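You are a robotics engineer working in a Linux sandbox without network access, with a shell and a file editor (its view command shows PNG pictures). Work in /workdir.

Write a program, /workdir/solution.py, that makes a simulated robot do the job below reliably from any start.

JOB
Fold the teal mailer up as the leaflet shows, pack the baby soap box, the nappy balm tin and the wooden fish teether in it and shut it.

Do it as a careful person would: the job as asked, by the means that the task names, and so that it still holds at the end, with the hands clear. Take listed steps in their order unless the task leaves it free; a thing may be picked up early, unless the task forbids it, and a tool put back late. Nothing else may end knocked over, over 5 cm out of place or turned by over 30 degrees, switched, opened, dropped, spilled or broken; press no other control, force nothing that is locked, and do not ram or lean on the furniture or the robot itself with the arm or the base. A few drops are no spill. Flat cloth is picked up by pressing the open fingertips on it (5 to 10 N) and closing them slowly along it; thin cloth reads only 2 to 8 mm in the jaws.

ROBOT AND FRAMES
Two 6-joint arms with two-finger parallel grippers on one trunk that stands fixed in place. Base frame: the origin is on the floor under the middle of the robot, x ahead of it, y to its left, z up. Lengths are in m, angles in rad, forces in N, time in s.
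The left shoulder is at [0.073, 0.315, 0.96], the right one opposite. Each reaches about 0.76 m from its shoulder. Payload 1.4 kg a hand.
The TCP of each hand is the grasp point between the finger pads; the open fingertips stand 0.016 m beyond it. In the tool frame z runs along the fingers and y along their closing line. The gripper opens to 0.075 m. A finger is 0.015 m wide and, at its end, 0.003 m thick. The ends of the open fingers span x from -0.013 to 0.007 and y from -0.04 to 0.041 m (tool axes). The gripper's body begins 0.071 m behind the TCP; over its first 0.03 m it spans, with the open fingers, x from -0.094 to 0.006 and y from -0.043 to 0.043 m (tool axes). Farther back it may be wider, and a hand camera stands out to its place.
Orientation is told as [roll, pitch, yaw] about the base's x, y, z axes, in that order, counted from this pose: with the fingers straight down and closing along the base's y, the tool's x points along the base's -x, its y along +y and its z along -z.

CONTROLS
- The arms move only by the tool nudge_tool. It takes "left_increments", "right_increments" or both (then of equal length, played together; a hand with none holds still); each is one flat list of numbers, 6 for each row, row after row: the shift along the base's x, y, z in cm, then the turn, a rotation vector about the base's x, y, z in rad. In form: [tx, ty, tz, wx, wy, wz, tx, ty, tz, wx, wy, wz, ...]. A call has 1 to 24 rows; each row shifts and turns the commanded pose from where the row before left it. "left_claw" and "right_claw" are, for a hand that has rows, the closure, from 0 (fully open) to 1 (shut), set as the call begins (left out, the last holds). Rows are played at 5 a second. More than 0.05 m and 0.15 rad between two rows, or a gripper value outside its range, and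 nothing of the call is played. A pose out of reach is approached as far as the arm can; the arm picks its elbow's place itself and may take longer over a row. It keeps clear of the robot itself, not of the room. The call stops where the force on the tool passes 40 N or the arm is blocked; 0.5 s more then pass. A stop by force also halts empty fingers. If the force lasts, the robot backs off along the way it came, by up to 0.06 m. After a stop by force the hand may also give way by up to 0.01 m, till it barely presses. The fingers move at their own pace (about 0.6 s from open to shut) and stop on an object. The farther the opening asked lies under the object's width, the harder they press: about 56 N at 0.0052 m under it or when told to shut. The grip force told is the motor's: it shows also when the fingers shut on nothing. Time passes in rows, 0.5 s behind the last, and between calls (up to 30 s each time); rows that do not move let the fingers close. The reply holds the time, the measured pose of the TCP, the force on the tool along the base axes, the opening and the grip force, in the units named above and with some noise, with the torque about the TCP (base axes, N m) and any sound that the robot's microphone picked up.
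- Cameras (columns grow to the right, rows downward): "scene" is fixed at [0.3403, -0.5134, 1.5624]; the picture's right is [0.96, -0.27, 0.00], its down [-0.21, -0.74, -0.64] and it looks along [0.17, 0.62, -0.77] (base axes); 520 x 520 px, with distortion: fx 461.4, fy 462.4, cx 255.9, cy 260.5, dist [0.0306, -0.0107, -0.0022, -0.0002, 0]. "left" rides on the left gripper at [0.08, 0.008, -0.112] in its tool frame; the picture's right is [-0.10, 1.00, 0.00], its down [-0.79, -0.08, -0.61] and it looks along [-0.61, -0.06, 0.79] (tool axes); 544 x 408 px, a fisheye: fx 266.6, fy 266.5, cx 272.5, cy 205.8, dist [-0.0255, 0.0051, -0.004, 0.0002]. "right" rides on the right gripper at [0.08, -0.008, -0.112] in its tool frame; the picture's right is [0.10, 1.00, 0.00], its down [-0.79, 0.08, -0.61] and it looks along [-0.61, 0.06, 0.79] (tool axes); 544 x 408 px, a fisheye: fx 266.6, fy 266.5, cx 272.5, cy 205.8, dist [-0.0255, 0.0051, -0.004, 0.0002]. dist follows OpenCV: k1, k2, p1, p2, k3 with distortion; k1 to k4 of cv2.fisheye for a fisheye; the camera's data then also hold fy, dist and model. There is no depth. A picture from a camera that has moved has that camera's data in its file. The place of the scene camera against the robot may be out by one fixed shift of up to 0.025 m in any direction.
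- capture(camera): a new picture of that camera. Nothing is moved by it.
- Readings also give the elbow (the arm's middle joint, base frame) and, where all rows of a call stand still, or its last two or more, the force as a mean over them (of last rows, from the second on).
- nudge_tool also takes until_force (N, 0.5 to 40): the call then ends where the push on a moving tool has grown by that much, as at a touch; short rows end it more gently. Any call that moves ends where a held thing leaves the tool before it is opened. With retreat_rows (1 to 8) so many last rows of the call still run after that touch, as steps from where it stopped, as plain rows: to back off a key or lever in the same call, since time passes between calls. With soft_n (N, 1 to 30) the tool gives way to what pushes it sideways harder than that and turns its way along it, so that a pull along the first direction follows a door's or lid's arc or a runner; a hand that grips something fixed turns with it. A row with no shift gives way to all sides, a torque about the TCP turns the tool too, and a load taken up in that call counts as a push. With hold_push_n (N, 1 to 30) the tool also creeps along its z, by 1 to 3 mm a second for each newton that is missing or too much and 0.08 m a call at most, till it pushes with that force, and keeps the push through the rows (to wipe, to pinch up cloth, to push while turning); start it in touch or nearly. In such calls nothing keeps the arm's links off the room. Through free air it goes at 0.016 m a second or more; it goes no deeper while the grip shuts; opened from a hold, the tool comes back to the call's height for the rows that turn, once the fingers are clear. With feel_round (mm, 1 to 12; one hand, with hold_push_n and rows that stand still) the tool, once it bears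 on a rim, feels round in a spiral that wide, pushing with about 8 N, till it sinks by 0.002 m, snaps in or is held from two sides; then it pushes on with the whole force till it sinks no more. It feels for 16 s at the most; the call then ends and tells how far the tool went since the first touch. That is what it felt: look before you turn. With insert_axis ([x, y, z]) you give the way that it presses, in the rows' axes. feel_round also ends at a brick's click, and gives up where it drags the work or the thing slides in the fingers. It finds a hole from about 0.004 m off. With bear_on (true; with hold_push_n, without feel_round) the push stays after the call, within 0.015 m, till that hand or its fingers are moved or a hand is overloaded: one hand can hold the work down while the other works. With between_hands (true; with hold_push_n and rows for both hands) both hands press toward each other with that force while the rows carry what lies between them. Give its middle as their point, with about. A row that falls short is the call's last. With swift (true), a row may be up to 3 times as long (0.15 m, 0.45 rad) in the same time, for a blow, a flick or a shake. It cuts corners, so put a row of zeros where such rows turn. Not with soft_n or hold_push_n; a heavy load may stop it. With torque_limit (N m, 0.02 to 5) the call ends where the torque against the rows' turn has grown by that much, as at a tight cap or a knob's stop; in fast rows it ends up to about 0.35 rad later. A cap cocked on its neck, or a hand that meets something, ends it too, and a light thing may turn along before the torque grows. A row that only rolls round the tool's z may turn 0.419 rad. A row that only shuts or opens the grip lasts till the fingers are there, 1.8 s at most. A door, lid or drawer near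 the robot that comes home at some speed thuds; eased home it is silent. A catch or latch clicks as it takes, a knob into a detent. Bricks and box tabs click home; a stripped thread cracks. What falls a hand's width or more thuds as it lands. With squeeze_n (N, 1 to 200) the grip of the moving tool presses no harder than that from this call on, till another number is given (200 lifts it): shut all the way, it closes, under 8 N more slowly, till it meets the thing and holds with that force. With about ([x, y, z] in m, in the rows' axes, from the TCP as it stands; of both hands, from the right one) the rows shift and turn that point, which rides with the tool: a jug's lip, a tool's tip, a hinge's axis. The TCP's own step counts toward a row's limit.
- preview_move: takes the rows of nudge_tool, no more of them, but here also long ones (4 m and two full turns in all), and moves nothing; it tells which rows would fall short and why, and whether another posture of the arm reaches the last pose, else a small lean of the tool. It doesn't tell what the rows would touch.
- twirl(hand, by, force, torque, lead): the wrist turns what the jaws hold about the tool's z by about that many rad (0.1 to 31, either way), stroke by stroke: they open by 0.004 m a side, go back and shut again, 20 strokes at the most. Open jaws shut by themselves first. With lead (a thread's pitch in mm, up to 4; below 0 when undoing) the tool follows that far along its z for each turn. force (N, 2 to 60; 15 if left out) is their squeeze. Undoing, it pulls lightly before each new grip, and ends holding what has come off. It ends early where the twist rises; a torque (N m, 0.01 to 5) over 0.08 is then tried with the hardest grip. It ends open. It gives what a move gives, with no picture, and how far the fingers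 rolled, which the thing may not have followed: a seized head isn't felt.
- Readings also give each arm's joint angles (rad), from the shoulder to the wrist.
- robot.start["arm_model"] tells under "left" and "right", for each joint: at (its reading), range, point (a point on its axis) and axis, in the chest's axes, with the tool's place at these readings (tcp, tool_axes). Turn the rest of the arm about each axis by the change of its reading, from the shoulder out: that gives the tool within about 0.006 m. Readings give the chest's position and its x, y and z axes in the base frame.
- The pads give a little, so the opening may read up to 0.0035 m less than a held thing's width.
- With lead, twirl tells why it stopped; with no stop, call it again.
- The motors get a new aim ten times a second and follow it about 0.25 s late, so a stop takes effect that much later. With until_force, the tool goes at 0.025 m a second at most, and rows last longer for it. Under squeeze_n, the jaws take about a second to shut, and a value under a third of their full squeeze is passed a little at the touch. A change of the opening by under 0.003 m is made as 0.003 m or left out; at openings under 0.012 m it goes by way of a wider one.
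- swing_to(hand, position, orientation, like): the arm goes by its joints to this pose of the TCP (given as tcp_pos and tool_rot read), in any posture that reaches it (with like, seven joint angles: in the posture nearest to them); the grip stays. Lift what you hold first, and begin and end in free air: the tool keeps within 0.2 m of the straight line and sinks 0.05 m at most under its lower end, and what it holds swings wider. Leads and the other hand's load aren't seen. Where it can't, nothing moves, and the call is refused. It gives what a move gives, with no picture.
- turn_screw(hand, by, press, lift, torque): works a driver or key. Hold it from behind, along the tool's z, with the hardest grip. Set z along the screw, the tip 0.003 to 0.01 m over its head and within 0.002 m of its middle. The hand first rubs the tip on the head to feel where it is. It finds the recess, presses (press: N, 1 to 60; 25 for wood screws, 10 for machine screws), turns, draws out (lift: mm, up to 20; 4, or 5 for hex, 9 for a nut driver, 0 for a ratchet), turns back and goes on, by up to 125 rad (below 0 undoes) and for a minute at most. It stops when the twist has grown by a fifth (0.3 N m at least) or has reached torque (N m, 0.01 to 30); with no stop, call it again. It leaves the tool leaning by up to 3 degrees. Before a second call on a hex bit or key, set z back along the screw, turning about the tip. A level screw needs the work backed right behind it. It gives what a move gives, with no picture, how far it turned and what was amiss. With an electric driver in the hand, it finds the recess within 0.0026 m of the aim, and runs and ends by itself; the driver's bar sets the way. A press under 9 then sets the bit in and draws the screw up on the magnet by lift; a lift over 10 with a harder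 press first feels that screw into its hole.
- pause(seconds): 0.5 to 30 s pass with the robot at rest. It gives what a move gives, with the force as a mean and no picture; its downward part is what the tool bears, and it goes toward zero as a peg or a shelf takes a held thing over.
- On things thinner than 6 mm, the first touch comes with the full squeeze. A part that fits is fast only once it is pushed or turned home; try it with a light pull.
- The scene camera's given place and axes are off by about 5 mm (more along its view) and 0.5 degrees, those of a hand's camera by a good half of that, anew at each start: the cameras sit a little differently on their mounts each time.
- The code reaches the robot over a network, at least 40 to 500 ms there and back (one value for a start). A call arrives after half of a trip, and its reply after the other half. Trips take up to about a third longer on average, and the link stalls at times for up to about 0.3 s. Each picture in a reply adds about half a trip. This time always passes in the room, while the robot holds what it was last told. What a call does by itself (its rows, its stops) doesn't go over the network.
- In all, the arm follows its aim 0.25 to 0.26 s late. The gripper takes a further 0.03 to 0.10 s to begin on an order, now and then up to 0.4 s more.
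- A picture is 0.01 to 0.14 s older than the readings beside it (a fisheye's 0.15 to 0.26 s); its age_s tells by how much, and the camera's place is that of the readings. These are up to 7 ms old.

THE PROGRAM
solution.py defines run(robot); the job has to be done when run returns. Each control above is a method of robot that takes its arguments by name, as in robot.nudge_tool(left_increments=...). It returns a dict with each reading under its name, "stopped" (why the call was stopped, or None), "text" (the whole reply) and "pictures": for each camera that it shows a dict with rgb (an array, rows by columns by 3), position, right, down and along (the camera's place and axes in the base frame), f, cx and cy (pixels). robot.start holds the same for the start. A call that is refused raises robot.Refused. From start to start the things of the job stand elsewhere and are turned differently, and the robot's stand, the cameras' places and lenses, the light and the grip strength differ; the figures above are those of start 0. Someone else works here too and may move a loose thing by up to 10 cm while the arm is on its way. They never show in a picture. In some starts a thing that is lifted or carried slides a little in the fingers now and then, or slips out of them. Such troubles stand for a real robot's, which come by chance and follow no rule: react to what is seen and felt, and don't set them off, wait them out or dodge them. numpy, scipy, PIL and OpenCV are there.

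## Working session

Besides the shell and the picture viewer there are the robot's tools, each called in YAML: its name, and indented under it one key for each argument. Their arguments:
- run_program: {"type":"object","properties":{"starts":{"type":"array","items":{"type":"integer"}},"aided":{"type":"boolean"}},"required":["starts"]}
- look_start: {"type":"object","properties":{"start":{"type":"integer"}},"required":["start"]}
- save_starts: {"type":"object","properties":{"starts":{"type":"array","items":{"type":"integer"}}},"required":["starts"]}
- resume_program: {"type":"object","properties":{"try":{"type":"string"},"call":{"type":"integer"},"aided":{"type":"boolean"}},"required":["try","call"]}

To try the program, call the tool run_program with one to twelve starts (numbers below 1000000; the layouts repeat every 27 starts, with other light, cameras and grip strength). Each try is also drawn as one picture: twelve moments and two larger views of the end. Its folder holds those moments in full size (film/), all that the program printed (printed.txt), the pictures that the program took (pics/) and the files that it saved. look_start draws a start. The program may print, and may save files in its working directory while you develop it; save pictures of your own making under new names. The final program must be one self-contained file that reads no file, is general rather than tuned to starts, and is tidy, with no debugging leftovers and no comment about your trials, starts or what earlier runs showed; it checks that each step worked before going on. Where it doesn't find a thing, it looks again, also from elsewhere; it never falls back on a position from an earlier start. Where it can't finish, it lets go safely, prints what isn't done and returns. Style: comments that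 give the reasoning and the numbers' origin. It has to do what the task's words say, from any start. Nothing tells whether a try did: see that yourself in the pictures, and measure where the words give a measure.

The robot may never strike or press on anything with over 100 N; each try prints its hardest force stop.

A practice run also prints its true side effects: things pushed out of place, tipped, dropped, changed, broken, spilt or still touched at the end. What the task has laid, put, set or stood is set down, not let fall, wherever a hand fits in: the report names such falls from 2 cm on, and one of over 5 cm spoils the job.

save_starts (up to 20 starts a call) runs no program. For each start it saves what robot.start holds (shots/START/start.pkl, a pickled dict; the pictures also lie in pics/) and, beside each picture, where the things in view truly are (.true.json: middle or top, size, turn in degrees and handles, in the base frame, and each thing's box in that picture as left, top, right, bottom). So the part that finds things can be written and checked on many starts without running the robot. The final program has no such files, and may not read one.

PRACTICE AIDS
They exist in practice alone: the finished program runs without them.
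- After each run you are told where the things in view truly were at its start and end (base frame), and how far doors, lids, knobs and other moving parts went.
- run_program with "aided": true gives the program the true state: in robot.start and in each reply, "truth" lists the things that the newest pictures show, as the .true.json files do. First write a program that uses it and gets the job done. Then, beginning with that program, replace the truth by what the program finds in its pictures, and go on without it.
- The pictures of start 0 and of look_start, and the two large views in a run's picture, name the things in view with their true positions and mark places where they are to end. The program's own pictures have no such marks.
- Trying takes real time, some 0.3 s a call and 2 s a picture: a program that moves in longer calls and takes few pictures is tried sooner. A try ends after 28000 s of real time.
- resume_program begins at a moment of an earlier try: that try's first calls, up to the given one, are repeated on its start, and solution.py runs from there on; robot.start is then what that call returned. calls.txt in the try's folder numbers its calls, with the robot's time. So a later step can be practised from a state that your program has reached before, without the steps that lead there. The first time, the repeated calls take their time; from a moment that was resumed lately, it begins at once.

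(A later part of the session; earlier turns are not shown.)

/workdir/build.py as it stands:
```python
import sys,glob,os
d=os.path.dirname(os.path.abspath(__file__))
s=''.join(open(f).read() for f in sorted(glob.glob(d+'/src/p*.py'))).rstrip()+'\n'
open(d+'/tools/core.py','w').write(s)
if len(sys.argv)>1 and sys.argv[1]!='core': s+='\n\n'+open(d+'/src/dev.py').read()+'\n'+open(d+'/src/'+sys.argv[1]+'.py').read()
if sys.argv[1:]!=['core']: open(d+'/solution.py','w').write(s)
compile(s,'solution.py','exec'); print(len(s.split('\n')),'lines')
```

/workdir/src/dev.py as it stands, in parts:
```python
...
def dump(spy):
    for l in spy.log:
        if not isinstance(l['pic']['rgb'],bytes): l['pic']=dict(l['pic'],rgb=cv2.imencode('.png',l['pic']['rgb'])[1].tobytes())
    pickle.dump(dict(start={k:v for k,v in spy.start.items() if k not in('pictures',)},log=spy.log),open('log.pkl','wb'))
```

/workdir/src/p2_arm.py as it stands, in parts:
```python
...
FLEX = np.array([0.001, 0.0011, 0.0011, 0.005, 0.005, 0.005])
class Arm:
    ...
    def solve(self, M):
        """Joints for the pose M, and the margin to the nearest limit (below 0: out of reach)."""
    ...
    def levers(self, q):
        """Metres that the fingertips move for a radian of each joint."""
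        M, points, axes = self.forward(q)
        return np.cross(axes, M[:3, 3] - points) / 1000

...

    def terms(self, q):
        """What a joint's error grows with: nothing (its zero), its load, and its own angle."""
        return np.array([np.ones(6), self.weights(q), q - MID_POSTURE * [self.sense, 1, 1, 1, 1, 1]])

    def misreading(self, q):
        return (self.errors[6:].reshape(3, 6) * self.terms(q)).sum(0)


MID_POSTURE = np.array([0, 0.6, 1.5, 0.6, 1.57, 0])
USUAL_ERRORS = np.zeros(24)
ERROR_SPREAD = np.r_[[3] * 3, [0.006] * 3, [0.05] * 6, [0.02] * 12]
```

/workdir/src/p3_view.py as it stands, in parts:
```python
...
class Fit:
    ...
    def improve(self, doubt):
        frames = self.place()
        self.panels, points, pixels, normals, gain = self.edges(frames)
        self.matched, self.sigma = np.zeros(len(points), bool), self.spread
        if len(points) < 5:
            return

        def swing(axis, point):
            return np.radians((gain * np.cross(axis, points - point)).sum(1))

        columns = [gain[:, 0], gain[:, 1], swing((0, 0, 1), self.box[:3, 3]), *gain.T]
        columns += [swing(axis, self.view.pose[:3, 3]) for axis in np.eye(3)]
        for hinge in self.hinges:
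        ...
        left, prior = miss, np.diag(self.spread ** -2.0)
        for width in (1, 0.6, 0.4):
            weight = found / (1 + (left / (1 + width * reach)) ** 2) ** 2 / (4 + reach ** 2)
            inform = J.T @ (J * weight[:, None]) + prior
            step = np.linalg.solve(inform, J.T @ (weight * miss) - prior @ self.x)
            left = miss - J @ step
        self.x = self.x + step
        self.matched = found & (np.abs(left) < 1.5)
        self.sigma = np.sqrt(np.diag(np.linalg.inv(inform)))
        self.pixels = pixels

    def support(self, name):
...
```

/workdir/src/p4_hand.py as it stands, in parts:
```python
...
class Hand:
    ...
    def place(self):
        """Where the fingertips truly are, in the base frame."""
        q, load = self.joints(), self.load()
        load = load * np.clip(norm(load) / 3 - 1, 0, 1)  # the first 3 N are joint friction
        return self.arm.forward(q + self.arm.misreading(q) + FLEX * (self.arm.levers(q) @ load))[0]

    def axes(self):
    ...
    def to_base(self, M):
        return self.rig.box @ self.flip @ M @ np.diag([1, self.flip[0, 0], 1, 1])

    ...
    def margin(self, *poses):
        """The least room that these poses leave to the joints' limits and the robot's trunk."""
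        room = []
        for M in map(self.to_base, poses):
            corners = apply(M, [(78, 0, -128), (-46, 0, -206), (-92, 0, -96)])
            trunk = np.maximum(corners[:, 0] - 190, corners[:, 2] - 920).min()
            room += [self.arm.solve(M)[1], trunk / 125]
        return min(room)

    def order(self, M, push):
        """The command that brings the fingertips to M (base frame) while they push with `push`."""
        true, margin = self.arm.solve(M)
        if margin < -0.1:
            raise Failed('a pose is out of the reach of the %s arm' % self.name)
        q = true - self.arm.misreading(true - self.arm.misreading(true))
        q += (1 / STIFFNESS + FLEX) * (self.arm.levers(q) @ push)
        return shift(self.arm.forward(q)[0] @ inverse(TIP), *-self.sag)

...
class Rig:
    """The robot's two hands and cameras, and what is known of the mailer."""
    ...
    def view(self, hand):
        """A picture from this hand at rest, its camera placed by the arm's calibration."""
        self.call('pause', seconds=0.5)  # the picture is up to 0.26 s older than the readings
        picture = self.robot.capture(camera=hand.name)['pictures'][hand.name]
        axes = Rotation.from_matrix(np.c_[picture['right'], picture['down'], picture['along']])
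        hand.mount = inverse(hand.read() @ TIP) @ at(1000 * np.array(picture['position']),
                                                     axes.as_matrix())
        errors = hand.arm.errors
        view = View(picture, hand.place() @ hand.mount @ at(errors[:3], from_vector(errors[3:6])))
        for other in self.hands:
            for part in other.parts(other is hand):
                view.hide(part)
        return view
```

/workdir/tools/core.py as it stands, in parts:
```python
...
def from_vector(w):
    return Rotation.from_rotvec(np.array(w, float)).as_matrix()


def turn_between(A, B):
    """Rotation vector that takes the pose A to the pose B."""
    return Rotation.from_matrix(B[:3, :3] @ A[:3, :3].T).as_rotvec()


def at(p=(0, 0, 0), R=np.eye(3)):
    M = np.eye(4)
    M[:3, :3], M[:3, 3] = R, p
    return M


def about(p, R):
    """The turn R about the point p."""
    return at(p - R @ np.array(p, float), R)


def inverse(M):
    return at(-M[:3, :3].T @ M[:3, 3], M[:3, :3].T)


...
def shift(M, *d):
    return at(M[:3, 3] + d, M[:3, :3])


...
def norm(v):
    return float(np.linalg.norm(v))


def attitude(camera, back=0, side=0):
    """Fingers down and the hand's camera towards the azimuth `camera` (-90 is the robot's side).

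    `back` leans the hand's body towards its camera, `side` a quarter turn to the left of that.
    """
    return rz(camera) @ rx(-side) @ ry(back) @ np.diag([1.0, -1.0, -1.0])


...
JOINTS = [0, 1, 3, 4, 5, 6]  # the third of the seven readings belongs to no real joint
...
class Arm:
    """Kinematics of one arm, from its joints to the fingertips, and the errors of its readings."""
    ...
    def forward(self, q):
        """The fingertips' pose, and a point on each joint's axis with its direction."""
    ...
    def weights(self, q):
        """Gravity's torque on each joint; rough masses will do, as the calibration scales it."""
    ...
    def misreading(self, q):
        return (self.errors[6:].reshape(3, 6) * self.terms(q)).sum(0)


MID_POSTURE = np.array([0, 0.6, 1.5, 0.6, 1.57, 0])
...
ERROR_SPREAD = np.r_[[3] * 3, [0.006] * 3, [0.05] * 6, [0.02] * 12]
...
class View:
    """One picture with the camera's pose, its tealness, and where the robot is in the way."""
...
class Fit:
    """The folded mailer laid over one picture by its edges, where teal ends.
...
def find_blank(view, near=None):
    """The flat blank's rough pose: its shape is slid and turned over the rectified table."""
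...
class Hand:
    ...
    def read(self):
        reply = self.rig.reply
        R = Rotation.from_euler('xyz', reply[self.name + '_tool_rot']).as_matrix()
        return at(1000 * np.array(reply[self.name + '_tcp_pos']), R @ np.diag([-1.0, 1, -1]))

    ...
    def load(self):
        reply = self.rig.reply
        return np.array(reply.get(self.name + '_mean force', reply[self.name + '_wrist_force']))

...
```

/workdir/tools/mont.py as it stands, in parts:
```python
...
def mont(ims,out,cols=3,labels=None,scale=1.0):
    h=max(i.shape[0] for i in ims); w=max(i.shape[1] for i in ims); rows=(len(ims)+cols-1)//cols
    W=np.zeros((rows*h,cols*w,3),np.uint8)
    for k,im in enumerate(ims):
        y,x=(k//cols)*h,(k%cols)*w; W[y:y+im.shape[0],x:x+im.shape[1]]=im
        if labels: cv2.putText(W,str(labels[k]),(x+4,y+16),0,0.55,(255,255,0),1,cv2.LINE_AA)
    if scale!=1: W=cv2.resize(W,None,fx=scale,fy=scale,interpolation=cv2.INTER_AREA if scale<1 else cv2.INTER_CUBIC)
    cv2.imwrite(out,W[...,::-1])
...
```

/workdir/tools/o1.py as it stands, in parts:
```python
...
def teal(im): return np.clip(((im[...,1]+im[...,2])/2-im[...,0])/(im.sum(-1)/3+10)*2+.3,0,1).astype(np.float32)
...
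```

```bash
cd /workdir; cat tools/mont.py tools/t1.py; cat runs/085_start0/printed.txt | tail; ls runs/085_start0; python3 - <<'E'
import pickle
d=pickle.load(open('runs/085_start0/log.pkl','rb'))
print(len(d['log']),[k for k in d['log'][0]]); print(d['log'][0]['r']['text'])
E
```

```text
import sys,pickle,numpy as np,cv2
def mont(ims,out,cols=3,labels=None,scale=1.0):
    h=max(i.shape[0] for i in ims); w=max(i.shape[1] for i in ims); rows=(len(ims)+cols-1)//cols
    W=np.zeros((rows*h,cols*w,3),np.uint8)
    for k,im in enumerate(ims):
        y,x=(k//cols)*h,(k%cols)*w; W[y:y+im.shape[0],x:x+im.shape[1]]=im
        if labels: cv2.putText(W,str(labels[k]),(x+4,y+16),0,0.55,(255,255,0),1,cv2.LINE_AA)
    if scale!=1: W=cv2.resize(W,None,fx=scale,fy=scale,interpolation=cv2.INTER_AREA if scale<1 else cv2.INTER_CUBIC)
    cv2.imwrite(out,W[...,::-1])
if __name__=='__main__':
    import glob
    d=glob.glob('/workdir/runs/%s*'%sys.argv[1])[0]
    L=pickle.load(open(d+'/log.pkl','rb'))
    idx=eval('list(range(len(L)))[%s]'%sys.argv[2]) if ':' in sys.argv[2] else eval('[%s]'%sys.argv[2])
    mont([L[i]['pic']['rgb'] for i in idx],'/workdir/v/a.png',int(sys.argv[3]) if len(sys.argv)>3 else 3,['%d %s'%(i,L[i]['tag']) for i in idx],float(sys.argv[4]) if len(sys.argv)>4 else 1)
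from core import *
import pickle,json,time
np.set_printoptions(suppress=True,precision=3,linewidth=200)
class Rb: pass
for i in range(27):
    st=pickle.load(open('../shots/%d/start.pkl'%i,'rb')); rb=Rb(); rb.start=st; rb.pause=lambda seconds: {**st,'text':''}; rb.capture=lambda camera: st
    g=Rig(rb); out=[]
    if i==0:
        a=g.right.arm
        for k in range(5):
            q=np.random.uniform(-.7,.7,6)+MID_POSTURE; M=a.forward(q)[0]; print(np.abs(a.forward(a.solve(M)[0])[0]-M).max(),g.right.joints()-np.array(st['right_joint angles'])[JOINTS])
    tr=[t for c in ('scene','left','right') for t in (lambda x: x if isinstance(x,list) else x.get('things',x))(json.load(open('../shots/%d/pics/000_%s.true.json'%(i,c)))) if t['name']=='teal mailer'][0]
    for h in g.hands:
        v=g.view(h); t0=time.time(); B,s=find_blank(v); t1=time.time()
        f=Fit(v,B,{}, {},1e-3,(15,3)); 
        out+=[np.round(B[:2,3]-1000*np.array(tr['centre'][:2])),round(wrap(yaw_of(B)-tr['yaw'])),round(s,2),f.matched.sum(),len(f.matched),'%.2f %.2f |'%(t1-t0,time.time()-t1)]
    print(i,*out)
skip (20, -30, 60) (0, 15, 45)
skip (20, -30, 60) (0, 15, 45)
128
calls.txt
film
film.png
log.pkl
pics
printed.txt
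solution.py
41 ['n', 'cam', 'pic', 'r', 'box', 'tilt', 'ang', 'seen', 'items', 'tag', 'pose', 'clear', 'q', 'mount', 'errors', 'place', 'guess']
time_s: 3.6
left_tcp_pos: [0.3426, 0.3598, 0.9862]
left_tool_rot: [-0.002, -0.004, -0.005]
left_wrist_force: [1.9, 0.6, -0.1]
left_mean force: [1.25, 0.84, -0.25]
left_wrist_torque: [-0.04, -0.05, 0.0]
left_opening: 0.0
left_finger_force: 43.4
left_joint angles: [-0.182, 0.227, 0.0, 1.548, 1.365, 1.569, -0.187]
left_elbow: [0.1379, 0.3141, 1.2169]
right_tcp_pos: [0.2725, -0.0327, 0.9526]
right_tool_rot: [0.0, -0.007, 0.005]
right_wrist_force: [0.4, -0.2, -0.1]
right_mean force: [0.09, 0.39, 0.27]
right_wrist_torque: [-0.02, 0.01, -0.02]
right_opening: 0.075
right_finger_force: 0.0
right_joint angles: [0.808, 0.379, 0.0, 1.48, 1.279, 1.576, 0.803]
right_elbow: [0.141, -0.2151, 1.205]
chest position: [0.0002, 0.0001, 0.9601]
chest axes: [[1.0, 0.0, 0.0], [0.0, 1.0, 0.0], [0.0, 0.0, 1.0]]
```

```bash
cd /workdir && python3 build.py core && cat > tools/lg.py <<'E'
from core import *
import pickle,glob,time
np.set_printoptions(suppress=True,precision=3,linewidth=220)
def load(run):
    d=pickle.load(open(glob.glob('/workdir/runs/%s*/log.pkl'%run if '_' not in run else '/workdir/runs/%s/log.pkl'%run)[0],'rb'))
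    for l in d['log']:
        if isinstance(l['pic']['rgb'],bytes): l['pic']['rgb']=cv2.imdecode(np.frombuffer(l['pic']['rgb'],np.uint8),1)
    return d['start'],d['log']
def view_of(l,pose=None):
    v=View(l['pic'],l['pose'] if pose is None else pose); v.clear=np.unpackbits(l['clear'])[:v.teal.size].reshape(v.teal.shape); return v
def draw(f,scale=1):
    v=f.view; im=v.rgb.copy(); im[v.clear==0]//=2
    if scale!=1: im=cv2.resize(im,None,fx=scale,fy=scale,interpolation=cv2.INTER_CUBIC)
    for p,m in zip(getattr(f,'pixels',[]),f.matched): cv2.circle(im,tuple(np.int32((p+.5)*scale)),1,(255,255,0) if m else (255,0,0),-1)
    return im
E
cat > tools/c7.py <<'E'
from lg import *
from mont import mont
out={}
for s in (0,3,13,19):
    st,log=load('085_start%d'%s); B=log[0]['box']; ims=[]
    for l in log:
        if 'pose' not in l: continue
        v=view_of(l); B0,sc=find_blank(v,B)
        f=Fit(v,B0,{},{},1e-3,(15,3)); f2=Fit(View(l['pic'],B@inverse(f.error@f.box)@v.pose),B,{},{},1e-3,(2,.5)) if 0 else f
        C=B@inverse(f.error@f.box)@v.pose
        d=inverse(v.pose)@C
        out.setdefault((s,l['cam']),[]).append(dict(C=C,q=l['q'],mount=l['mount'],m=int(f.matched.sum()),n=len(f.matched),sigma=f.sigma[3:9],B=B))
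        if s==0: print(l['cam'],round(sc,2),f.matched.sum(),len(f.matched),np.round((C-v.pose)[:3,3],1),np.round(np.degrees(turn_between(v.pose,C)),1),np.round(f.sigma[3:9],2))
        ims.append(draw(f))
    out[s,'st']=st
    if s==0: mont(ims[:24],'../v/a.png',6,list(range(24)),.6)
pickle.dump(out,open('../v/c7.pkl','wb'))
E
cd tools && python3 c7.py
```

```text
702 lines
left 0.79 242 253 [ 0.2 11.5 10.5] [-0.7  1.5 -2.3] [2.85 2.3  3.79 0.34 0.44 0.2 ]
right 0.69 267 282 [-6.7 -7.9  1. ] [ 0.8 -3.  -0.8] [3.17 2.43 5.63 0.35 0.37 0.28]
left 0.66 224 241 [-2.5 14.   4.5] [ 1.1  0.8 -2.4] [3.52 3.58 3.58 0.39 0.61 0.24]
left 0.67 240 249 [ 0.1 12.6  6.1] [ 0.9  1.2 -2.5] [2.05 1.78 1.55 0.25 0.43 0.14]
left 0.65 222 234 [-0.2  9.  -1.2] [ 0.1  0.1 -1.5] [0.76 0.56 0.91 0.16 0.24 0.13]
left 0.62 84 321 [-71.5  53.9 -14.4] [-1.1 -1.  -0.6] [5.19 2.15 3.   0.43 0.28 0.48]
left 0.59 92 209 [14.1 74.1  1.8] [ 0.2  0.5 -6. ] [3.75 7.63 5.13 0.46 0.6  0.82]
left 0.71 195 210 [10.4  5.3 -0.5] [-0.1  0.3 -1.4] [4.41 1.19 1.55 0.26 0.34 0.54]
left 0.65 180 188 [12.4  8.4  2.3] [ 1.1  1.  -2.2] [5.62 2.24 2.09 0.41 0.65 0.47]
left 0.52 151 158 [-0.9 12.9  2. ] [ 1.   1.4 -2.3] [0.95 1.18 2.14 0.26 0.39 0.2 ]
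left 0.72 214 236 [-1.1 19.3  0.7] [ 2.8  1.2 -2.4] [0.65 2.14 1.06 0.21 0.22 0.25]
left 0.69 233 250 [ 0.9  9.6 -0.3] [-0.3 -0.2 -1.4] [0.91 0.78 1.16 0.18 0.21 0.14]
left 0.59 176 186 [ 4.2  8.  -3.2] [-0.4 -0.4 -1. ] [0.82 0.46 1.52 0.19 0.26 0.15]
left 0.49 84 166 [-83.4  47.5  -2. ] [-0.2 -0.4  4.1] [ 6.62 10.25  4.81  0.59  0.5   1.12]
left 0.65 160 167 [ 9.2 10.2  2.5] [ 2.1  0.6 -1.8] [3.63 1.79 3.61 0.52 0.49 0.36]
left 0.78 219 238 [10.4  9.5  1.1] [ 0.6  0.8 -2. ] [0.74 0.5  0.73 0.15 0.13 0.18]
left 0.36 148 154 [10.4 10.7  8.1] [ 0.6  1.8 -2.2] [2.14 3.79 2.87 0.97 0.49 0.21]
left 0.63 174 182 [-7.1  9.7  2.4] [ 2.   2.3 -2.1] [1.42 2.   1.16 0.28 0.26 0.24]
left 0.6 184 202 [-2.3 10.4  9.7] [-1.   1.4 -2. ] [2.36 2.7  3.33 0.32 0.39 0.25]
left 0.59 191 218 [-2.9  7.5  3.2] [-0.8  1.3 -1.9] [2.38 3.55 2.9  0.25 0.34 0.29]
left 0.52 157 162 [ 1.  11.1  4. ] [-0.3  1.1 -2.4] [2.31 1.64 3.08 0.34 0.55 0.17]
left 0.41 147 155 [-1.5 10.9  3.2] [ 0.5  2.  -2.4] [0.98 1.58 2.21 0.25 0.39 0.24]
right 0.68 232 239 [-11.2   4.9   2. ] [ 1.2 -2.6 -1. ] [2.65 4.65 3.38 0.53 0.29 0.29]
right 0.66 227 236 [-8.7  0.6 -2. ] [ 1.4 -2.2 -1. ] [1.78 2.57 1.2  0.34 0.34 0.18]
right 0.51 191 247 [-13.3   5.6   1.8] [ 0.4 -2.6 -1.4] [2.05 2.5  2.25 0.26 0.22 0.32]
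right 0.46 205 241 [-7.9 -1.1  2.2] [ 1.3 -2.2 -0.1] [1.19 1.3  1.44 0.17 0.21 0.22]
right 0.42 134 157 [-12.8  14.1   5.3] [ 0.3 -1.7 -0.9] [3.12 5.98 2.69 0.52 0.3  0.59]
right 0.62 246 264 [-1.2 -5.2  2.7] [ 1.1 -1.7 -0.2] [1.31 1.03 1.01 0.17 0.18 0.18]
right 0.63 209 217 [-2.9 -0.6  2.8] [ 1.5 -1.6 -0.1] [2.81 2.53 2.03 0.4  0.33 0.26]
right 0.45 171 179 [-7.2 -1.7  0.5] [ 1.2 -2.2 -0.5] [0.93 1.17 1.27 0.21 0.28 0.2 ]
right 0.69 246 263 [-7.7  1.  -3.8] [ 1.5 -1.7 -0.4] [0.57 1.7  0.88 0.18 0.19 0.2 ]
right 0.54 249 293 [-6.3 -5.8 -0.6] [ 0.9 -2.6 -0.7] [1.84 1.01 1.91 0.19 0.17 0.25]
right 0.53 188 222 [-7.  -6.4 -2.7] [ 0.9 -2.4 -0.6] [1.07 0.61 1.28 0.15 0.23 0.19]
right 0.3 77 131 [ 11.8  17.  -13.5] [ 0.8 -3.3 -5.3] [4.38 3.92 3.12 0.42 0.49 1.1 ]
right 0.61 206 221 [-5.3 -1.8  3.9] [ 1.3 -1.1  0.3] [1.78 2.63 2.73 0.43 0.25 0.24]
right 0.62 253 268 [-2.4 -5.1  1.9] [ 1.3 -1.9 -0.3] [0.75 0.56 0.69 0.13 0.14 0.12]
right 0.34 144 153 [-5.8 -1.8 -0.9] [ 1.6 -2.  -0.8] [2.15 2.52 3.32 0.52 0.53 0.26]
right 0.52 166 171 [-3.1  5.5  3.6] [ 1.7 -1.9 -1.5] [2.31 3.12 2.48 0.36 0.51 0.46]
right 0.51 201 213 [-7.3 -3.   0.8] [ 1.1 -2.7 -0.8] [1.76 1.5  3.33 0.28 0.35 0.24]
right 0.35 73 192 [ -0.6  86.8 -13.4] [  0.2  -3.1 -10.9] [9.67 7.76 7.03 0.64 0.69 1.28]
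```

View /workdir/v/a.png

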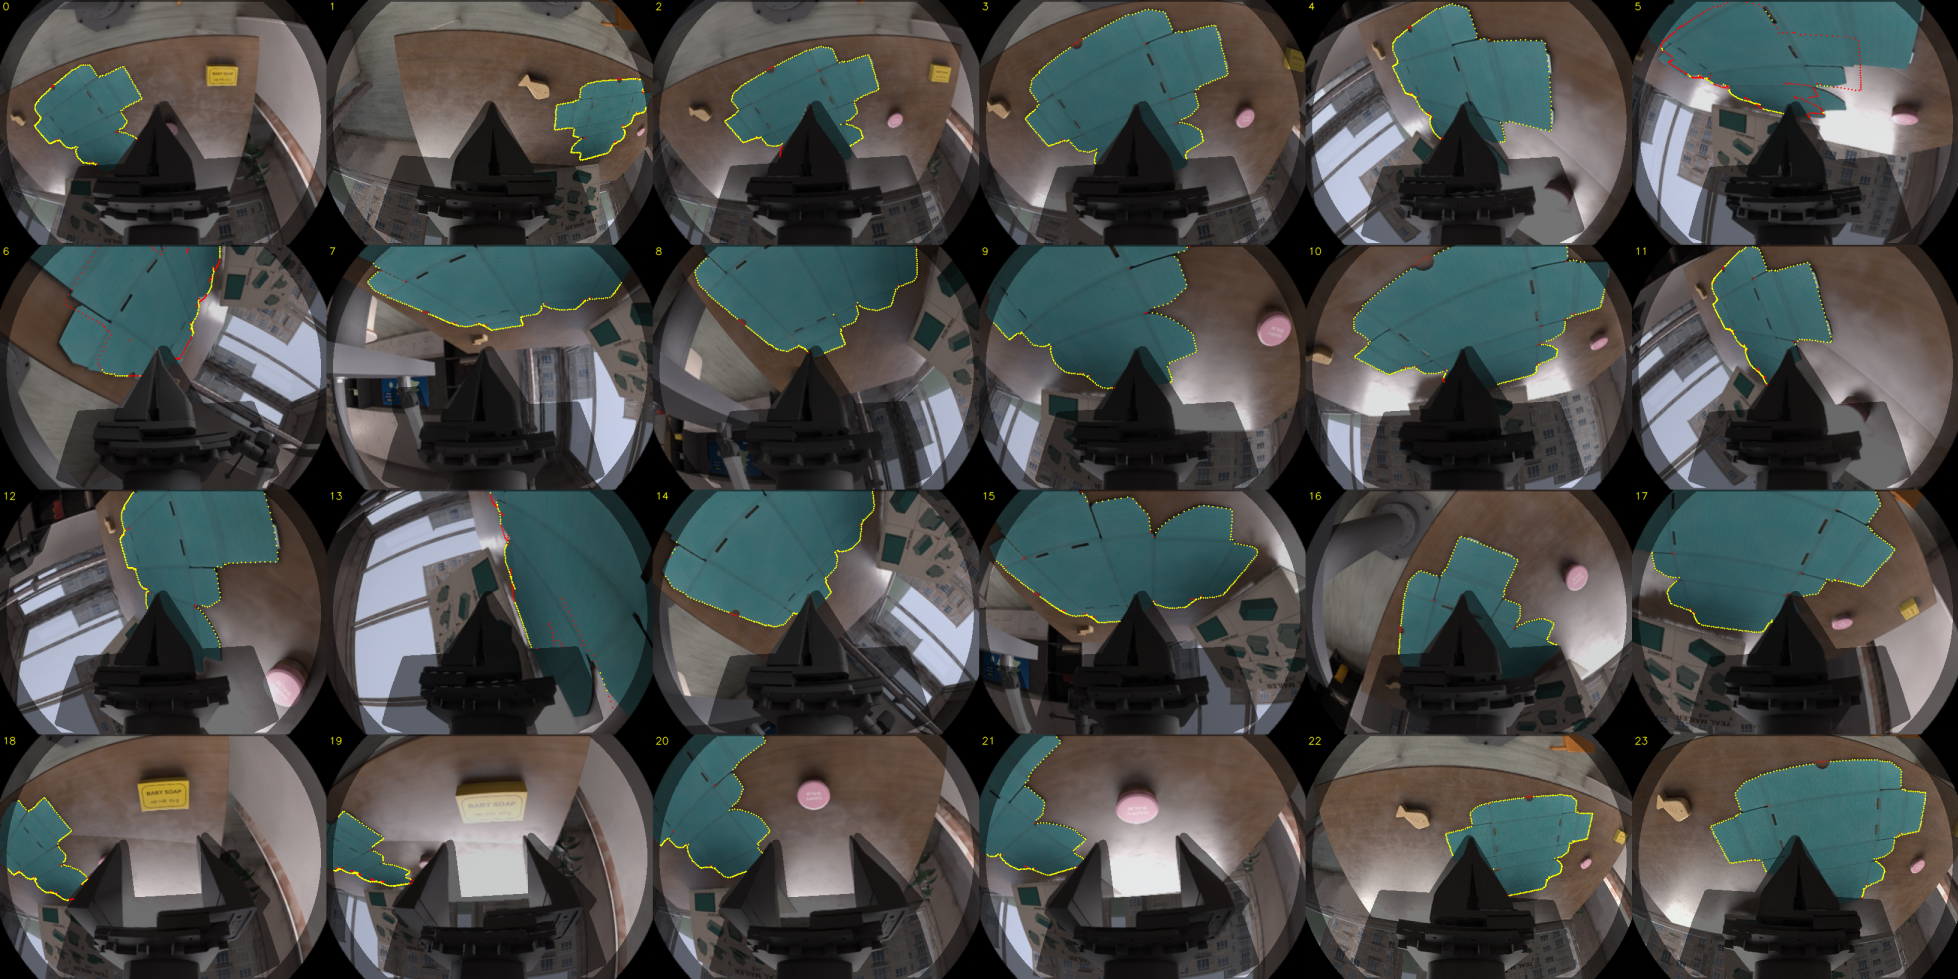

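```bash
cd /workdir && python3 - <<'E'
s=open('src/p3_view.py').read()
s=s.replace("""        self.matched, self.sigma = np.zeros(len(points), bool), self.spread
""","""        self.matched, self.doubt = np.zeros(len(points), bool), np.diag(self.spread ** 2)
""").replace("""        self.sigma = np.sqrt(np.diag(np.linalg.inv(inform)))
        self.pixels = pixels
""","""        self.doubt, self.pixels = np.linalg.inv(inform), pixels
""")
open('src/p3_view.py','w').write(s)
E
python3 build.py core; cat > tools/c7.py <<'E'
from lg import *
out={}
for s in (0,3,13,19):
    st,log=load('085_start%d'%s); B=log[0]['box']
    for l in log:
        if 'pose' not in l: continue
        v=view_of(l); B0,sc=find_blank(v,B)
        f=max([Fit(v,b,{},{},1e-3,c) for b,c in ((B0,(15,3)),(B,(15,3)),(B,(8,2)))],key=lambda f:f.score)
        C=B@inverse(f.error@f.box)@v.pose
        f=Fit(view_of(l,C),B,{},{},1e-3,(6,1.5)); C=inverse(f.error)@C
        out.setdefault((s,l['cam']),[]).append(dict(C=C,q=l['q'],mount=l['mount'],m=int(f.matched.sum()),n=len(f.matched),cov=f.doubt[3:9,3:9],B=B))
    out[s,'st']=st
pickle.dump(out,open('../v/c7.pkl','wb'))
E
cat > tools/c8.py <<'E'
from lg import *
D=pickle.load(open('../v/c7.pkl','rb'))
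def cam(arm,x,o):
    arm.errors=x; q=o['q']; return arm.forward(q+arm.misreading(q))[0]@o['mount']@at(x[:3],from_vector(x[3:6]))
def res(arm,x,o,B=None):
    C=cam(arm,x,o); T=o['C'] if B is None else B@inverse(o['B'])@o['C']; return np.r_[(C-T)[:3,3],np.degrees(turn_between(T,C))]
FL=np.diag([.5]*3+[.1]*3)**2
if __name__=='__main__':
  X=[]
  for s in (0,3,13,19):
    for h in ('left','right'):
        arm=Arm(D[s,'st'],h); O=[o for o in D[s,h] if o['m']>.8*o['n']]
        W=[np.linalg.cholesky(np.linalg.inv(o['cov']/4+FL)).T for o in O]
        f=lambda x: np.r_[np.concatenate([w@res(arm,x,o) for w,o in zip(W,O)]),x/ERROR_SPREAD]
        r=least_squares(f,np.zeros(24),x_scale=ERROR_SPREAD); x=r.x; X.append(x); sd=np.sqrt(np.diag(np.linalg.inv(r.jac.T@r.jac)))
        R=np.array([res(arm,x,o) for o in O])
        print(s,h,len(O),len(D[s,h]),'chi',round(np.sqrt(np.mean(r.fun**2)),2),'rms',np.sqrt((R**2).mean(0)).round(2)); print('  cam',x[:3].round(1),x[3:6].round(4),'off',x[6:12],'grav',x[12:18].round(4),'gain',x[18:])
  print(sd.round(4)); X=np.array(X); print(X.mean(0).round(4)); print(X.std(0).round(4))
E
cd tools; python3 c7.py; python3 c8.py
```

```text
701 lines
0 left 21 21 chi 1.88 rms [1.58 1.84 1.97 0.3  0.3  0.32]
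  cam [ 4.6 -1.2 -3.9] [-0.009  0.002 -0.   ] off [-0.004 -0.038 -0.05   0.065 -0.001 -0.049] grav [ 0.     0.007 -0.    -0.001  0.016  0.   ] gain [-0.013 -0.042  0.014 -0.002  0.009  0.001]
0 right 19 19 chi 1.96 rms [2.39 2.57 2.31 0.34 0.43 0.39]
  cam [-1.3 -1.8 -4.4] [-0.007  0.003  0.004] off [-0.01  -0.024  0.061 -0.066 -0.007  0.003] grav [-0.    -0.001 -0.003  0.019 -0.008  0.   ] gain [ 0.014  0.015 -0.012  0.004 -0.005  0.003]
3 left 20 20 chi 1.92 rms [1.84 1.89 1.92 0.22 0.4  0.34]
  cam [ 2.4 -0.4 -3.8] [-0.007  0.002 -0.   ] off [-0.008 -0.044 -0.032  0.055 -0.004 -0.002] grav [ 0.     0.007 -0.002  0.001  0.026 -0.   ] gain [-0.011 -0.047  0.008 -0.004  0.008  0.001]
3 right 19 19 chi 2.44 rms [1.78 2.41 2.19 0.5  0.39 0.45]
  cam [3.2 0.3 2.1] [-0.004  0.003 -0.   ] off [-0.01  -0.054 -0.018  0.05   0.009 -0.029] grav [-0.     0.009 -0.005  0.01   0.015 -0.   ] gain [-0.012 -0.055  0.005 -0.002  0.01   0.002]
13 left 21 21 chi 1.38 rms [1.29 1.5  1.61 0.28 0.19 0.26]
  cam [-0.8 -0.7 -7.3] [-0.002  0.003  0.003] off [-0.012 -0.032 -0.008  0.013 -0.036 -0.06 ] grav [-0.     0.004 -0.001  0.005 -0.007  0.   ] gain [-0.005 -0.022  0.006  0.001 -0.003  0.   ]
13 right 17 17 chi 1.27 rms [1.5  1.67 1.35 0.22 0.21 0.3 ]
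  cam [ 1.2 -0.9  3.3] [ 0.003 -0.002 -0.003] off [ 0.    -0.012 -0.037  0.038  0.016 -0.048] grav [-0.     0.004 -0.     0.005  0.009 -0.   ] gain [-0.005 -0.022  0.006 -0.002  0.004  0.   ]
19 left 19 20 chi 1.4 rms [1.89 1.7  1.59 0.14 0.21 0.29]
  cam [-2.8 -0.5 -2.2] [ 0.003 -0.005 -0.003] off [-0.005 -0.035  0.053 -0.054 -0.003  0.022] grav [-0.    -0.    -0.001  0.012  0.016 -0.   ] gain [ 0.014  0.013 -0.006  0.003  0.003 -0.   ]
19 right 19 19 chi 1.44 rms [1.37 1.48 1.39 0.29 0.24 0.23]
  cam [-0.7 -3.2 -1.6] [-0.011  0.002  0.001] off [ 0.001 -0.034 -0.034  0.045  0.021 -0.051] grav [-0.     0.006 -0.001  0.004  0.006  0.   ] gain [-0.004 -0.026  0.011 -0.     0.002  0.001]
[0.776 0.284 0.337 0.001 0.004 0.005 0.001 0.008 0.006 0.003 0.001 0.006 0.02  0.001 0.001 0.003 0.008 0.02  0.001 0.006 0.002 0.003 0.004 0.001]
[ 0.735 -1.043 -2.219 -0.004  0.001  0.    -0.006 -0.034 -0.008  0.018 -0.001 -0.027 -0.     0.004 -0.002  0.007  0.009  0.    -0.003 -0.023  0.004 -0.     0.004  0.001]
[2.358 1.001 3.265 0.005 0.003 0.002 0.004 0.012 0.04  0.047 0.016 0.029 0.    0.003 0.002 0.006 0.011 0.    0.01  0.024 0.008 0.003 0.005 0.001]
```

```bash
cd /workdir/tools && cat > c9.py <<'E'
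from lg import *
import sys
D=pickle.load(open('../v/c7.pkl','rb'))
FL=np.diag([.3]*3+[.06]*3)**2
def feats(arm,o,kinds):
    q=o['q']; w=arm.weights(q); d=q-MID_POSTURE*[arm.sense,1,1,1,1,1]
    F={'one':(np.ones(6),.05),'g':(w,.02),'q':(d,.02),'dir':(np.tanh(o['dq']/.02),.01),'sg':(np.tanh(w/.05),.01),'q2':(d*d,.02),'sin2':(np.sin(2*q),.01),'cos2':(np.cos(2*q),.01),'sin':(np.sin(q),.02),'cos':(np.cos(q),.02)}
    ks=[k for k in kinds if k in F]
    return np.array([F[k][0] for k in ks]),np.repeat([F[k][1] for k in ks],6)
def run(kinds,verbose=False):
  tot=[];RR=[];X=[];ev=0
  for s in (0,3,13,19):
    for h in ('left','right'):
        arm=Arm(D[s,'st'],h); A=D[s,h]; prev=np.array(D[s,'st'][h+'_joint angles'])[JOINTS]
        for o in A: o['dq']=o['q']-prev; prev=o['q']
        O=[o for o in A if o['m']>.8*o['n']]
        W=[np.linalg.cholesky(np.linalg.inv(o['cov']/4+FL)).T for o in O]; Fs=[feats(arm,o,kinds)[0] for o in O]; sp=np.r_[[3]*3,[.006]*3,[5 if 'base' in kinds else 1e-3]*3,[.01 if 'tilt' in kinds else 1e-6]*2,[3 if 'link' in kinds else 1e-3]*4,feats(arm,O[0],kinds)[1]]
        def res(x,o,F):
            M,p,ax=arm.forward(o['q']+(x[15:].reshape(-1,6)*F).sum(0))
            u=lambda v: v/norm(v)
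            M=shift(M,*(x[6:9]+x[11]*u(p[2]-p[1])+x[12]*u(p[3]-p[2])+x[13]*u(p[4]-p[3])+x[14]*ax[1]))
            C=about(p[0],from_vector([x[9],x[10],0]))@M@o['mount']@at(x[:3],from_vector(x[3:6])); T=o['C']; return np.r_[(C-T)[:3,3],np.degrees(turn_between(T,C))]
        f=lambda x: np.r_[np.concatenate([w@res(x,o,F) for w,o,F in zip(W,O,Fs)]),x/sp]
        x=np.zeros(len(sp))
        for it in range(3):
            r0=f(x); J=np.array([(f(x+1e-3*sp*e)-r0)/1e-3 for e in np.eye(len(sp))]).T; x=x-sp*np.linalg.lstsq(J,r0,rcond=None)[0]
        r0=f(x); ev+=r0@r0+np.linalg.slogdet(J.T@J)[1]; tot.append(np.sqrt(np.mean(r0[:-len(sp)]**2))); RR+=[res(x,o,F) for o,F in zip(O,Fs)]; X.append(x)
  print(kinds,'ev',round(ev),np.round(tot,2),np.sqrt((np.array(RR)**2).mean(0)).round(2))
  if verbose:
    X=np.array(X); print(X[:,:15].round(3))
    for i,k in enumerate([k for k in kinds if k not in('base','tilt','link')]): print(k); print((1000*X[:,15+6*i:21+6*i]).round(1))
if __name__=='__main__':
  b=['one','g','q']
  for k in (b,b+['dir'],b+['sg'],b+['base','tilt'],b+['link'],b+['q2'],b+['sin2','cos2'],b+['dir','sg','base','tilt','link']): run(k)
E
time python3 c9.py
```

```text
['one', 'g', 'q'] ev 7325 [2.76 2.67 2.77 3.71 2.05 1.86 1.9  2.08] [1.79 1.99 1.92 0.31 0.33 0.35]
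['one', 'g', 'q', 'dir'] ev 6882 [2.59 2.53 2.65 3.34 1.84 1.82 1.86 1.96] [1.76 1.88 1.84 0.29 0.33 0.35]
['one', 'g', 'q', 'sg'] ev 7187 [2.66 2.67 2.76 3.64 1.96 1.86 1.88 2.07] [1.8  2.   1.93 0.3  0.33 0.35]
['one', 'g', 'q', 'base', 'tilt'] ev 2285 [1.01 0.87 0.96 0.98 1.12 0.97 0.79 0.88] [1.01 0.92 1.18 0.13 0.17 0.14]
['one', 'g', 'q', 'link'] ev 6087 [2.45 2.1  2.06 3.51 1.87 1.81 1.53 1.95] [1.69 1.88 1.69 0.28 0.29 0.32]
['one', 'g', 'q', 'q2'] ev 6896 [2.61 2.56 2.68 3.39 1.9  1.76 1.81 2.  ] [1.76 1.84 1.86 0.29 0.33 0.33]
['one', 'g', 'q', 'sin2', 'cos2'] ev 6118 [2.3  2.45 2.57 2.91 1.73 1.57 1.76 1.83] [1.78 1.75 1.88 0.28 0.32 0.28]
['one', 'g', 'q', 'dir', 'sg', 'base', 'tilt', 'link'] ev 2573 [0.91 0.81 0.89 0.78 0.99 0.89 0.71 0.8 ] [0.97 0.86 1.11 0.13 0.16 0.13]
real	0m23.986s
user	0m24.075s
sys	0m0.080s
```

```bash
cd /workdir/tools && cat > c10.py <<'E'
from c9 import *
for k in (['one','g','q','base'],['one','g','q','tilt'],['one','base','tilt'],['one','g','base','tilt'],['one','q','base','tilt'],['one','g','base','tilt','dir'],['one','g','base','tilt','link'],['one','g','base','tilt','sg']): run(k)
run(['one','g','q','base','tilt'],True)
run(['one','g','base','tilt'],True)
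E
python3 c10.py
```

```text
['one', 'g', 'q', 'base'] ev 4591 [1.78 2.11 1.24 3.   1.7  1.49 1.11 1.83] [1.62 1.4  1.55 0.28 0.31 0.23]
['one', 'g', 'q', 'tilt'] ev 4394 [2.02 2.03 2.65 1.54 1.28 1.38 1.83 1.17] [1.73 1.91 1.6  0.21 0.29 0.28]
['one', 'base', 'tilt'] ev 2655 [1.45 1.17 1.43 1.36 1.47 1.28 1.28 1.24] [1.12 1.2  1.14 0.18 0.21 0.17]
['one', 'g', 'base', 'tilt'] ev 2298 [1.14 0.95 1.15 1.06 1.27 1.05 0.88 1.1 ] [1.01 0.99 1.23 0.13 0.17 0.16]
['one', 'q', 'base', 'tilt'] ev 2640 [1.36 1.05 1.3  1.17 1.4  1.11 1.08 1.12] [1.08 1.01 1.25 0.13 0.19 0.15]
['one', 'g', 'base', 'tilt', 'dir'] ev 2445 [1.06 0.89 1.08 0.87 1.19 0.98 0.83 1.  ] [1.   0.98 1.23 0.13 0.16 0.15]
['one', 'g', 'base', 'tilt', 'link'] ev 2256 [1.03 0.93 1.04 0.99 1.16 1.02 0.85 0.94] [1.01 0.9  1.15 0.14 0.18 0.16]
['one', 'g', 'base', 'tilt', 'sg'] ev 2328 [1.12 0.95 1.14 1.06 1.25 1.05 0.85 1.09] [1.   0.98 1.23 0.13 0.17 0.16]
['one', 'g', 'q', 'base', 'tilt'] ev 2285 [1.01 0.87 0.96 0.98 1.12 0.97 0.79 0.88] [1.01 0.92 1.18 0.13 0.17 0.14]
[[  5.093  -1.646  -4.137  -0.005   0.002  -0.001   8.791   1.541  -1.461   0.001  -0.019   0.      0.      0.      0.   ]
 [ -1.714  -1.257  -2.576  -0.005   0.002   0.003 -11.267  -3.528   2.334  -0.004  -0.025  -0.     -0.      0.      0.   ]
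 [  2.505  -1.02   -4.041  -0.003   0.003   0.      8.826   4.648  -0.704   0.002  -0.01   -0.      0.     -0.      0.   ]
 [  0.987  -0.01    1.044  -0.001   0.003   0.002   8.073   2.621  -2.737  -0.005  -0.034  -0.      0.      0.     -0.   ]
 [ -0.691  -0.971  -7.165  -0.      0.003   0.004   2.774  -0.176   1.583  -0.     -0.018  -0.      0.     -0.     -0.   ]
 [  0.086  -0.487   2.309   0.005  -0.001  -0.002   6.533   0.952  -3.279  -0.001  -0.016  -0.      0.      0.      0.   ]
 [ -3.437  -0.797  -0.749   0.004  -0.003  -0.     -8.394   6.301   0.404   0.001  -0.01   -0.     -0.     -0.      0.   ]
 [ -2.235  -2.798  -2.374  -0.009   0.003   0.003   4.077   1.753  -0.158  -0.005  -0.018  -0.      0.      0.     -0.   ]]
one
[[  0.8 -11.4  -6.6  39.7  -5.  -42.1]
 [ -5.7  22.  -19.  -41.9 -16.7   8.5]
 [  2.7 -10.4 -13.4  37.2  -8.4  12.2]
 [ -9.    9.2   1.7  32.7  -1.4 -17.8]
 [-12.5   3.4  -0.   -1.8 -39.5 -57.3]
 [  3.7   2.6 -12.   28.7  10.5 -38.9]
 [  5.  -13.3  -8.7 -33.2  -6.2  30.4]
 [  1.5   5.5 -20.9  31.4  14.7 -45.9]]
g
[[ -0.    3.    0.3   7.5  -0.4  -0.1]
 [  0.    0.7   1.3   7.2 -11.4   0.1]
 [ -0.    2.3   0.8   6.7  -8.4   0.1]
 [  0.    2.2   0.1   6.9  -6.2  -0.1]
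 [  0.    1.2   0.6  10.3 -10.8  -0.1]
 [ -0.    0.9   0.9   6.3  -4.1   0.1]
 [ -0.    2.    0.6   6.5   0.3   0. ]
 [  0.    1.5   1.9   2.2 -10.6   0. ]]
q
[[ -0.8  -9.4   6.2   2.3  -5.4  -0.7]
 [  0.2   2.3   5.1   3.3 -10.    0.1]
 [  0.4  -5.2   6.9   1.7 -11.1  -0.2]
 [  0.7 -10.8   0.8  -1.5  -8.5  -0.8]
 [  1.1  -1.6   4.7   4.4 -10.   -1. ]
 [  0.3  -2.3   2.7   0.4  -7.2  -1.6]
 [ -0.   -5.2   4.    1.7  -7.1  -0.5]
 [  1.4  -1.1   9.    1.6  -9.5  -0.3]]
['one', 'g', 'base', 'tilt'] ev 2298 [1.14 0.95 1.15 1.06 1.27 1.05 0.88 1.1 ] [1.01 0.99 1.23 0.13 0.17 0.16]
[[  4.947  -1.175  -4.382  -0.006   0.002  -0.001   9.856   1.261  -1.353   0.001  -0.018   0.      0.      0.     -0.   ]
 [ -1.774  -0.862  -2.853  -0.005   0.002   0.003 -10.852  -2.845   1.409  -0.003  -0.024   0.      0.      0.      0.   ]
 [  2.531  -0.635  -4.37   -0.004   0.002  -0.      9.474   3.875  -0.662   0.003  -0.007   0.      0.     -0.     -0.   ]
 [  1.08   -0.055   1.051  -0.001   0.004   0.002   8.213   2.566  -1.922  -0.005  -0.033  -0.      0.      0.      0.   ]
 [ -0.693  -0.402  -7.582  -0.001   0.003   0.004   3.1    -0.608   1.346   0.     -0.016   0.      0.     -0.     -0.   ]
 [  0.17   -0.401   2.079   0.003  -0.001  -0.002   6.865   1.289  -2.975  -0.001  -0.014  -0.      0.      0.      0.   ]
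 [ -3.561  -0.525  -0.979   0.004  -0.003  -0.001  -7.73    5.948   0.072   0.001  -0.009   0.      0.     -0.     -0.   ]
 [ -2.337  -2.319  -2.863  -0.01    0.003   0.003   4.816   2.579  -0.704  -0.005  -0.016   0.      0.      0.     -0.   ]]
one
[[  0.2   4.3   0.7  35.   -4.8 -42.9]
 [ -6.3  20.2 -11.6 -41.7 -16.2   7.5]
 [  1.4  -1.2  -3.5  33.5  -8.3  10.8]
 [ -8.9  27.6  -2.5  29.6  -1.6 -17.9]
 [-13.    9.7   2.4  -0.8 -39.  -58.3]
 [  3.4   7.2  -8.8  27.   10.6 -39.7]
 [  4.5  -5.5  -5.2 -34.7  -6.1  29.5]
 [  1.5  13.4  -7.6  26.6  15.6 -46.9]]
g
[[ 0.   0.8  0.8  6.9  9.6 -0.3]
 [-0.   0.4  0.7  5.8  7.8  0.1]
 [ 0.   0.6  0.5  6.7 11.2  0.1]
 [-0.   0.3  1.3  7.9  9.6 -0.1]
 [ 0.   0.1  1.1  5.8  7.7 -0.3]
 [ 0.   0.2  0.8  6.6  9.1  0.4]
 [-0.   0.7  1.   5.7 13.5  0. ]
 [ 0.   0.2  0.8  4.7  8.1  0. ]]
```

```bash
cd /workdir && python3 - <<'E'
s=open('src/p2_arm.py').read()
i=s.index("    def terms(self, q):")
s=s[:i]+'''    def misreading(self, q):
        return self.errors[OFFSETS] + self.errors[BENDING] * self.weights(q)

    def stand(self):
        """How the arm's foot truly stands against its drawing."""
        return shift(about(self.points[0], from_vector([*self.errors[TILT], 0])), *self.errors[FOOT])

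    def truly(self, q):
        """The fingertips' true pose when the joints read q."""
        return self.stand() @ self.forward(q + self.misreading(q))[0]

    def camera(self):
        """The camera's true pose against its drawing."""
        return at(self.errors[LENS], from_vector(self.errors[GAZE]))


# An arm's errors: its camera's place (mm) and aim, its foot's place (mm) and tilt, each joint's
# zero, and its bending (rad for a newton metre); with their means and spreads on such arms.
LENS, GAZE, FOOT, TILT, OFFSETS, BENDING = np.split(np.arange(23), [3, 6, 9, 11, 17])
USUAL_ERRORS = np.r_[np.zeros(10), -0.015, 0, 0.008, -0.004, 0, 0, 0,
                     0, 0.0004, 0.0009, 0.0063, 0.009, 0]
ERROR_SPREAD = np.r_[[3] * 3, [0.005] * 3, 8, 5, 3, 0.005, 0.01, [0.012] * 3, [0.04] * 3,
                     1e-5, 0.0003, 0.0003, 0.001, 0.002, 1e-5]
'''
open('src/p2_arm.py','w').write(s)
s=open('src/p4_hand.py').read()
s=s.replace("""        return self.arm.forward(q + self.arm.misreading(q) + FLEX * (self.arm.levers(q) @ load))[0]
""","""        return self.arm.truly(q + FLEX * (self.arm.levers(q) @ load))
""").replace("""        true, margin = self.arm.solve(M)
""","""        true, margin = self.arm.solve(inverse(self.arm.stand()) @ M)
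""").replace("""            room += [self.arm.solve(M)[1], trunk / 125]
""","""            room += [self.arm.solve(inverse(self.arm.stand()) @ M)[1], trunk / 125]
""").replace("""        errors = hand.arm.errors
        view = View(picture, hand.place() @ hand.mount @ at(errors[:3], from_vector(errors[3:6])))
""","""        view = View(picture, hand.place() @ hand.mount @ hand.arm.camera())
""")
open('src/p4_hand.py','w').write(s)
E
python3 build.py core; cd tools; cat > c11.py <<'E'
from lg import *
D=pickle.load(open('../v/c7.pkl','rb'))
FL=np.diag([.3]*3+[.06]*3)**2
WORK=[((-20,-38,4),(180,15,45)),((140,172,4),(-90,17,12)),((140,172,30),(-90,17,90)),((120,0,110),(-90,-25,90)),((45,-54,40),(0,30,0)),((135,-60,25),(-90,20,45)),((210,-10,10),(-90,10,45)),((95,-10,22),(-90,20,0)),((0,0,10),(-90,28,0)),((25,40,170),(0,30,0)),((25,-20,100),(0,25,-20)),((110,40,110),(0,62,0)),((100,-22,61),(-90,10,35))]
for s,h in ((0,'left'),(3,'right'),(13,'left'),(19,'right')):
    class Rb: start=D[s,'st']
    g=Rig(Rb); hand=getattr(g,h); arm=hand.arm; O=D[s,h]
    Q=[arm.solve(hand.to_base(at(p,attitude(*a))))[0] for p,a in WORK if hand.margin(at(p,attitude(*a)))>0]
    def res(x,o):
        arm.errors=x; C=arm.truly(o['q'])@o['mount']@arm.camera(); return np.r_[(C-o['C'])[:3,3],np.degrees(turn_between(o['C'],C))]
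    def tips(x): arm.errors=x; return np.concatenate([arm.truly(q)[:3,3] for q in Q])
    x0=USUAL_ERRORS.copy(); jac=lambda f: np.array([(f(x0+1e-3*ERROR_SPREAD*e)-f(x0))/1e-3 for e in np.eye(23)]).T
    W=[np.linalg.cholesky(np.linalg.inv(o['cov']/4+FL)).T for o in O]; J=[w@jac(lambda x:res(x,o)) for w,o in zip(W,O)]; R=[w@res(x0,o) for w,o in zip(W,O)]; Jt=jac(tips)
    def post(idx):
        H=np.eye(23)+sum(J[i].T@J[i] for i in idx); C=np.linalg.inv(H); return C,-C@sum(J[i].T@R[i] for i in idx)
    ok=[i for i,o in enumerate(O) if o['m']>.8*o['n']]; Call,xall=post(ok); idx=[0,1]; print(s,h,len(Q),'all',np.sqrt(np.diag(Jt@Call@Jt.T).reshape(-1,3).mean(0)).round(2),'prior',np.sqrt((Jt@xall).reshape(-1,3)**2).mean(0).round(1))
    for k in range(9):
        i=min((i for i in ok if i not in idx),key=lambda i:np.trace(Jt@post(idx+[i])[0]@Jt.T)); idx.append(i); C,x=post(idx)
        print('   ',i,np.sqrt(np.diag(Jt@C@Jt.T).reshape(-1,3).mean(0)).round(2),np.sqrt(((Jt@(x-xall)).reshape(-1,3)**2).mean(0)).round(2))
E
python3 c11.py
```

```text
710 lines
0 left 11 all [0.27 0.27 0.31] prior [2.6 4.9 3.1]
    5 [0.85 1.58 2.1 ] [0.8  2.27 3.7 ]
    12 [0.63 0.69 0.65] [0.39 0.66 0.61]
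    16 [0.49 0.52 0.56] [0.59 1.01 0.97]
    11 [0.43 0.44 0.47] [0.17 0.21 0.27]
    7 [0.39 0.4  0.45] [0.09 0.36 0.21]
    4 [0.37 0.37 0.43] [0.12 0.35 0.08]
    17 [0.35 0.35 0.4 ] [0.08 0.41 0.25]
    14 [0.34 0.34 0.4 ] [0.09 0.36 0.17]
    9 [0.33 0.32 0.38] [0.11 0.32 0.08]
3 right 11 all [0.32 0.29 0.35] prior [3.  5.4 5.7]
    5 [0.98 1.67 2.07] [0.84 0.77 0.61]
    12 [0.77 0.7  0.68] [0.96 1.3  0.57]
    16 [0.61 0.54 0.56] [0.51 1.29 1.06]
    6 [0.5  0.47 0.53] [0.3  1.07 0.9 ]
    4 [0.46 0.44 0.5 ] [0.29 0.75 0.67]
    15 [0.43 0.41 0.46] [0.22 0.64 0.4 ]
    11 [0.4  0.39 0.44] [0.18 0.58 0.5 ]
    17 [0.39 0.37 0.42] [0.14 0.51 0.4 ]
    14 [0.37 0.35 0.41] [0.14 0.44 0.31]
13 left 11 all [0.27 0.27 0.31] prior [2.  1.5 2.1]
    5 [0.86 1.58 2.09] [0.63 1.77 2.22]
    12 [0.6  0.62 0.63] [0.83 0.86 0.82]
    14 [0.48 0.49 0.53] [0.42 0.29 0.53]
    16 [0.4  0.41 0.49] [0.38 0.8  0.63]
    4 [0.38 0.37 0.46] [0.31 0.64 0.45]
    11 [0.36 0.36 0.42] [0.26 0.52 0.48]
    18 [0.35 0.34 0.4 ] [0.35 0.35 0.21]
    6 [0.33 0.33 0.38] [0.32 0.36 0.17]
    9 [0.32 0.31 0.37] [0.14 0.15 0.13]
19 right 11 all [0.29 0.28 0.33] prior [2.8 2.8 3.9]
    5 [0.91 1.7  2.1 ] [0.83 1.08 2.01]
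    12 [0.73 0.69 0.69] [0.47 1.05 0.74]
    16 [0.54 0.52 0.58] [0.41 1.12 0.81]
    11 [0.45 0.46 0.48] [0.55 1.03 0.91]
    4 [0.41 0.43 0.44] [0.53 0.71 0.49]
    14 [0.38 0.38 0.43] [0.19 0.55 0.44]
    18 [0.37 0.35 0.41] [0.11 0.39 0.35]
    3 [0.35 0.35 0.39] [0.13 0.32 0.38]
    6 [0.34 0.34 0.39] [0.08 0.31 0.35]
```

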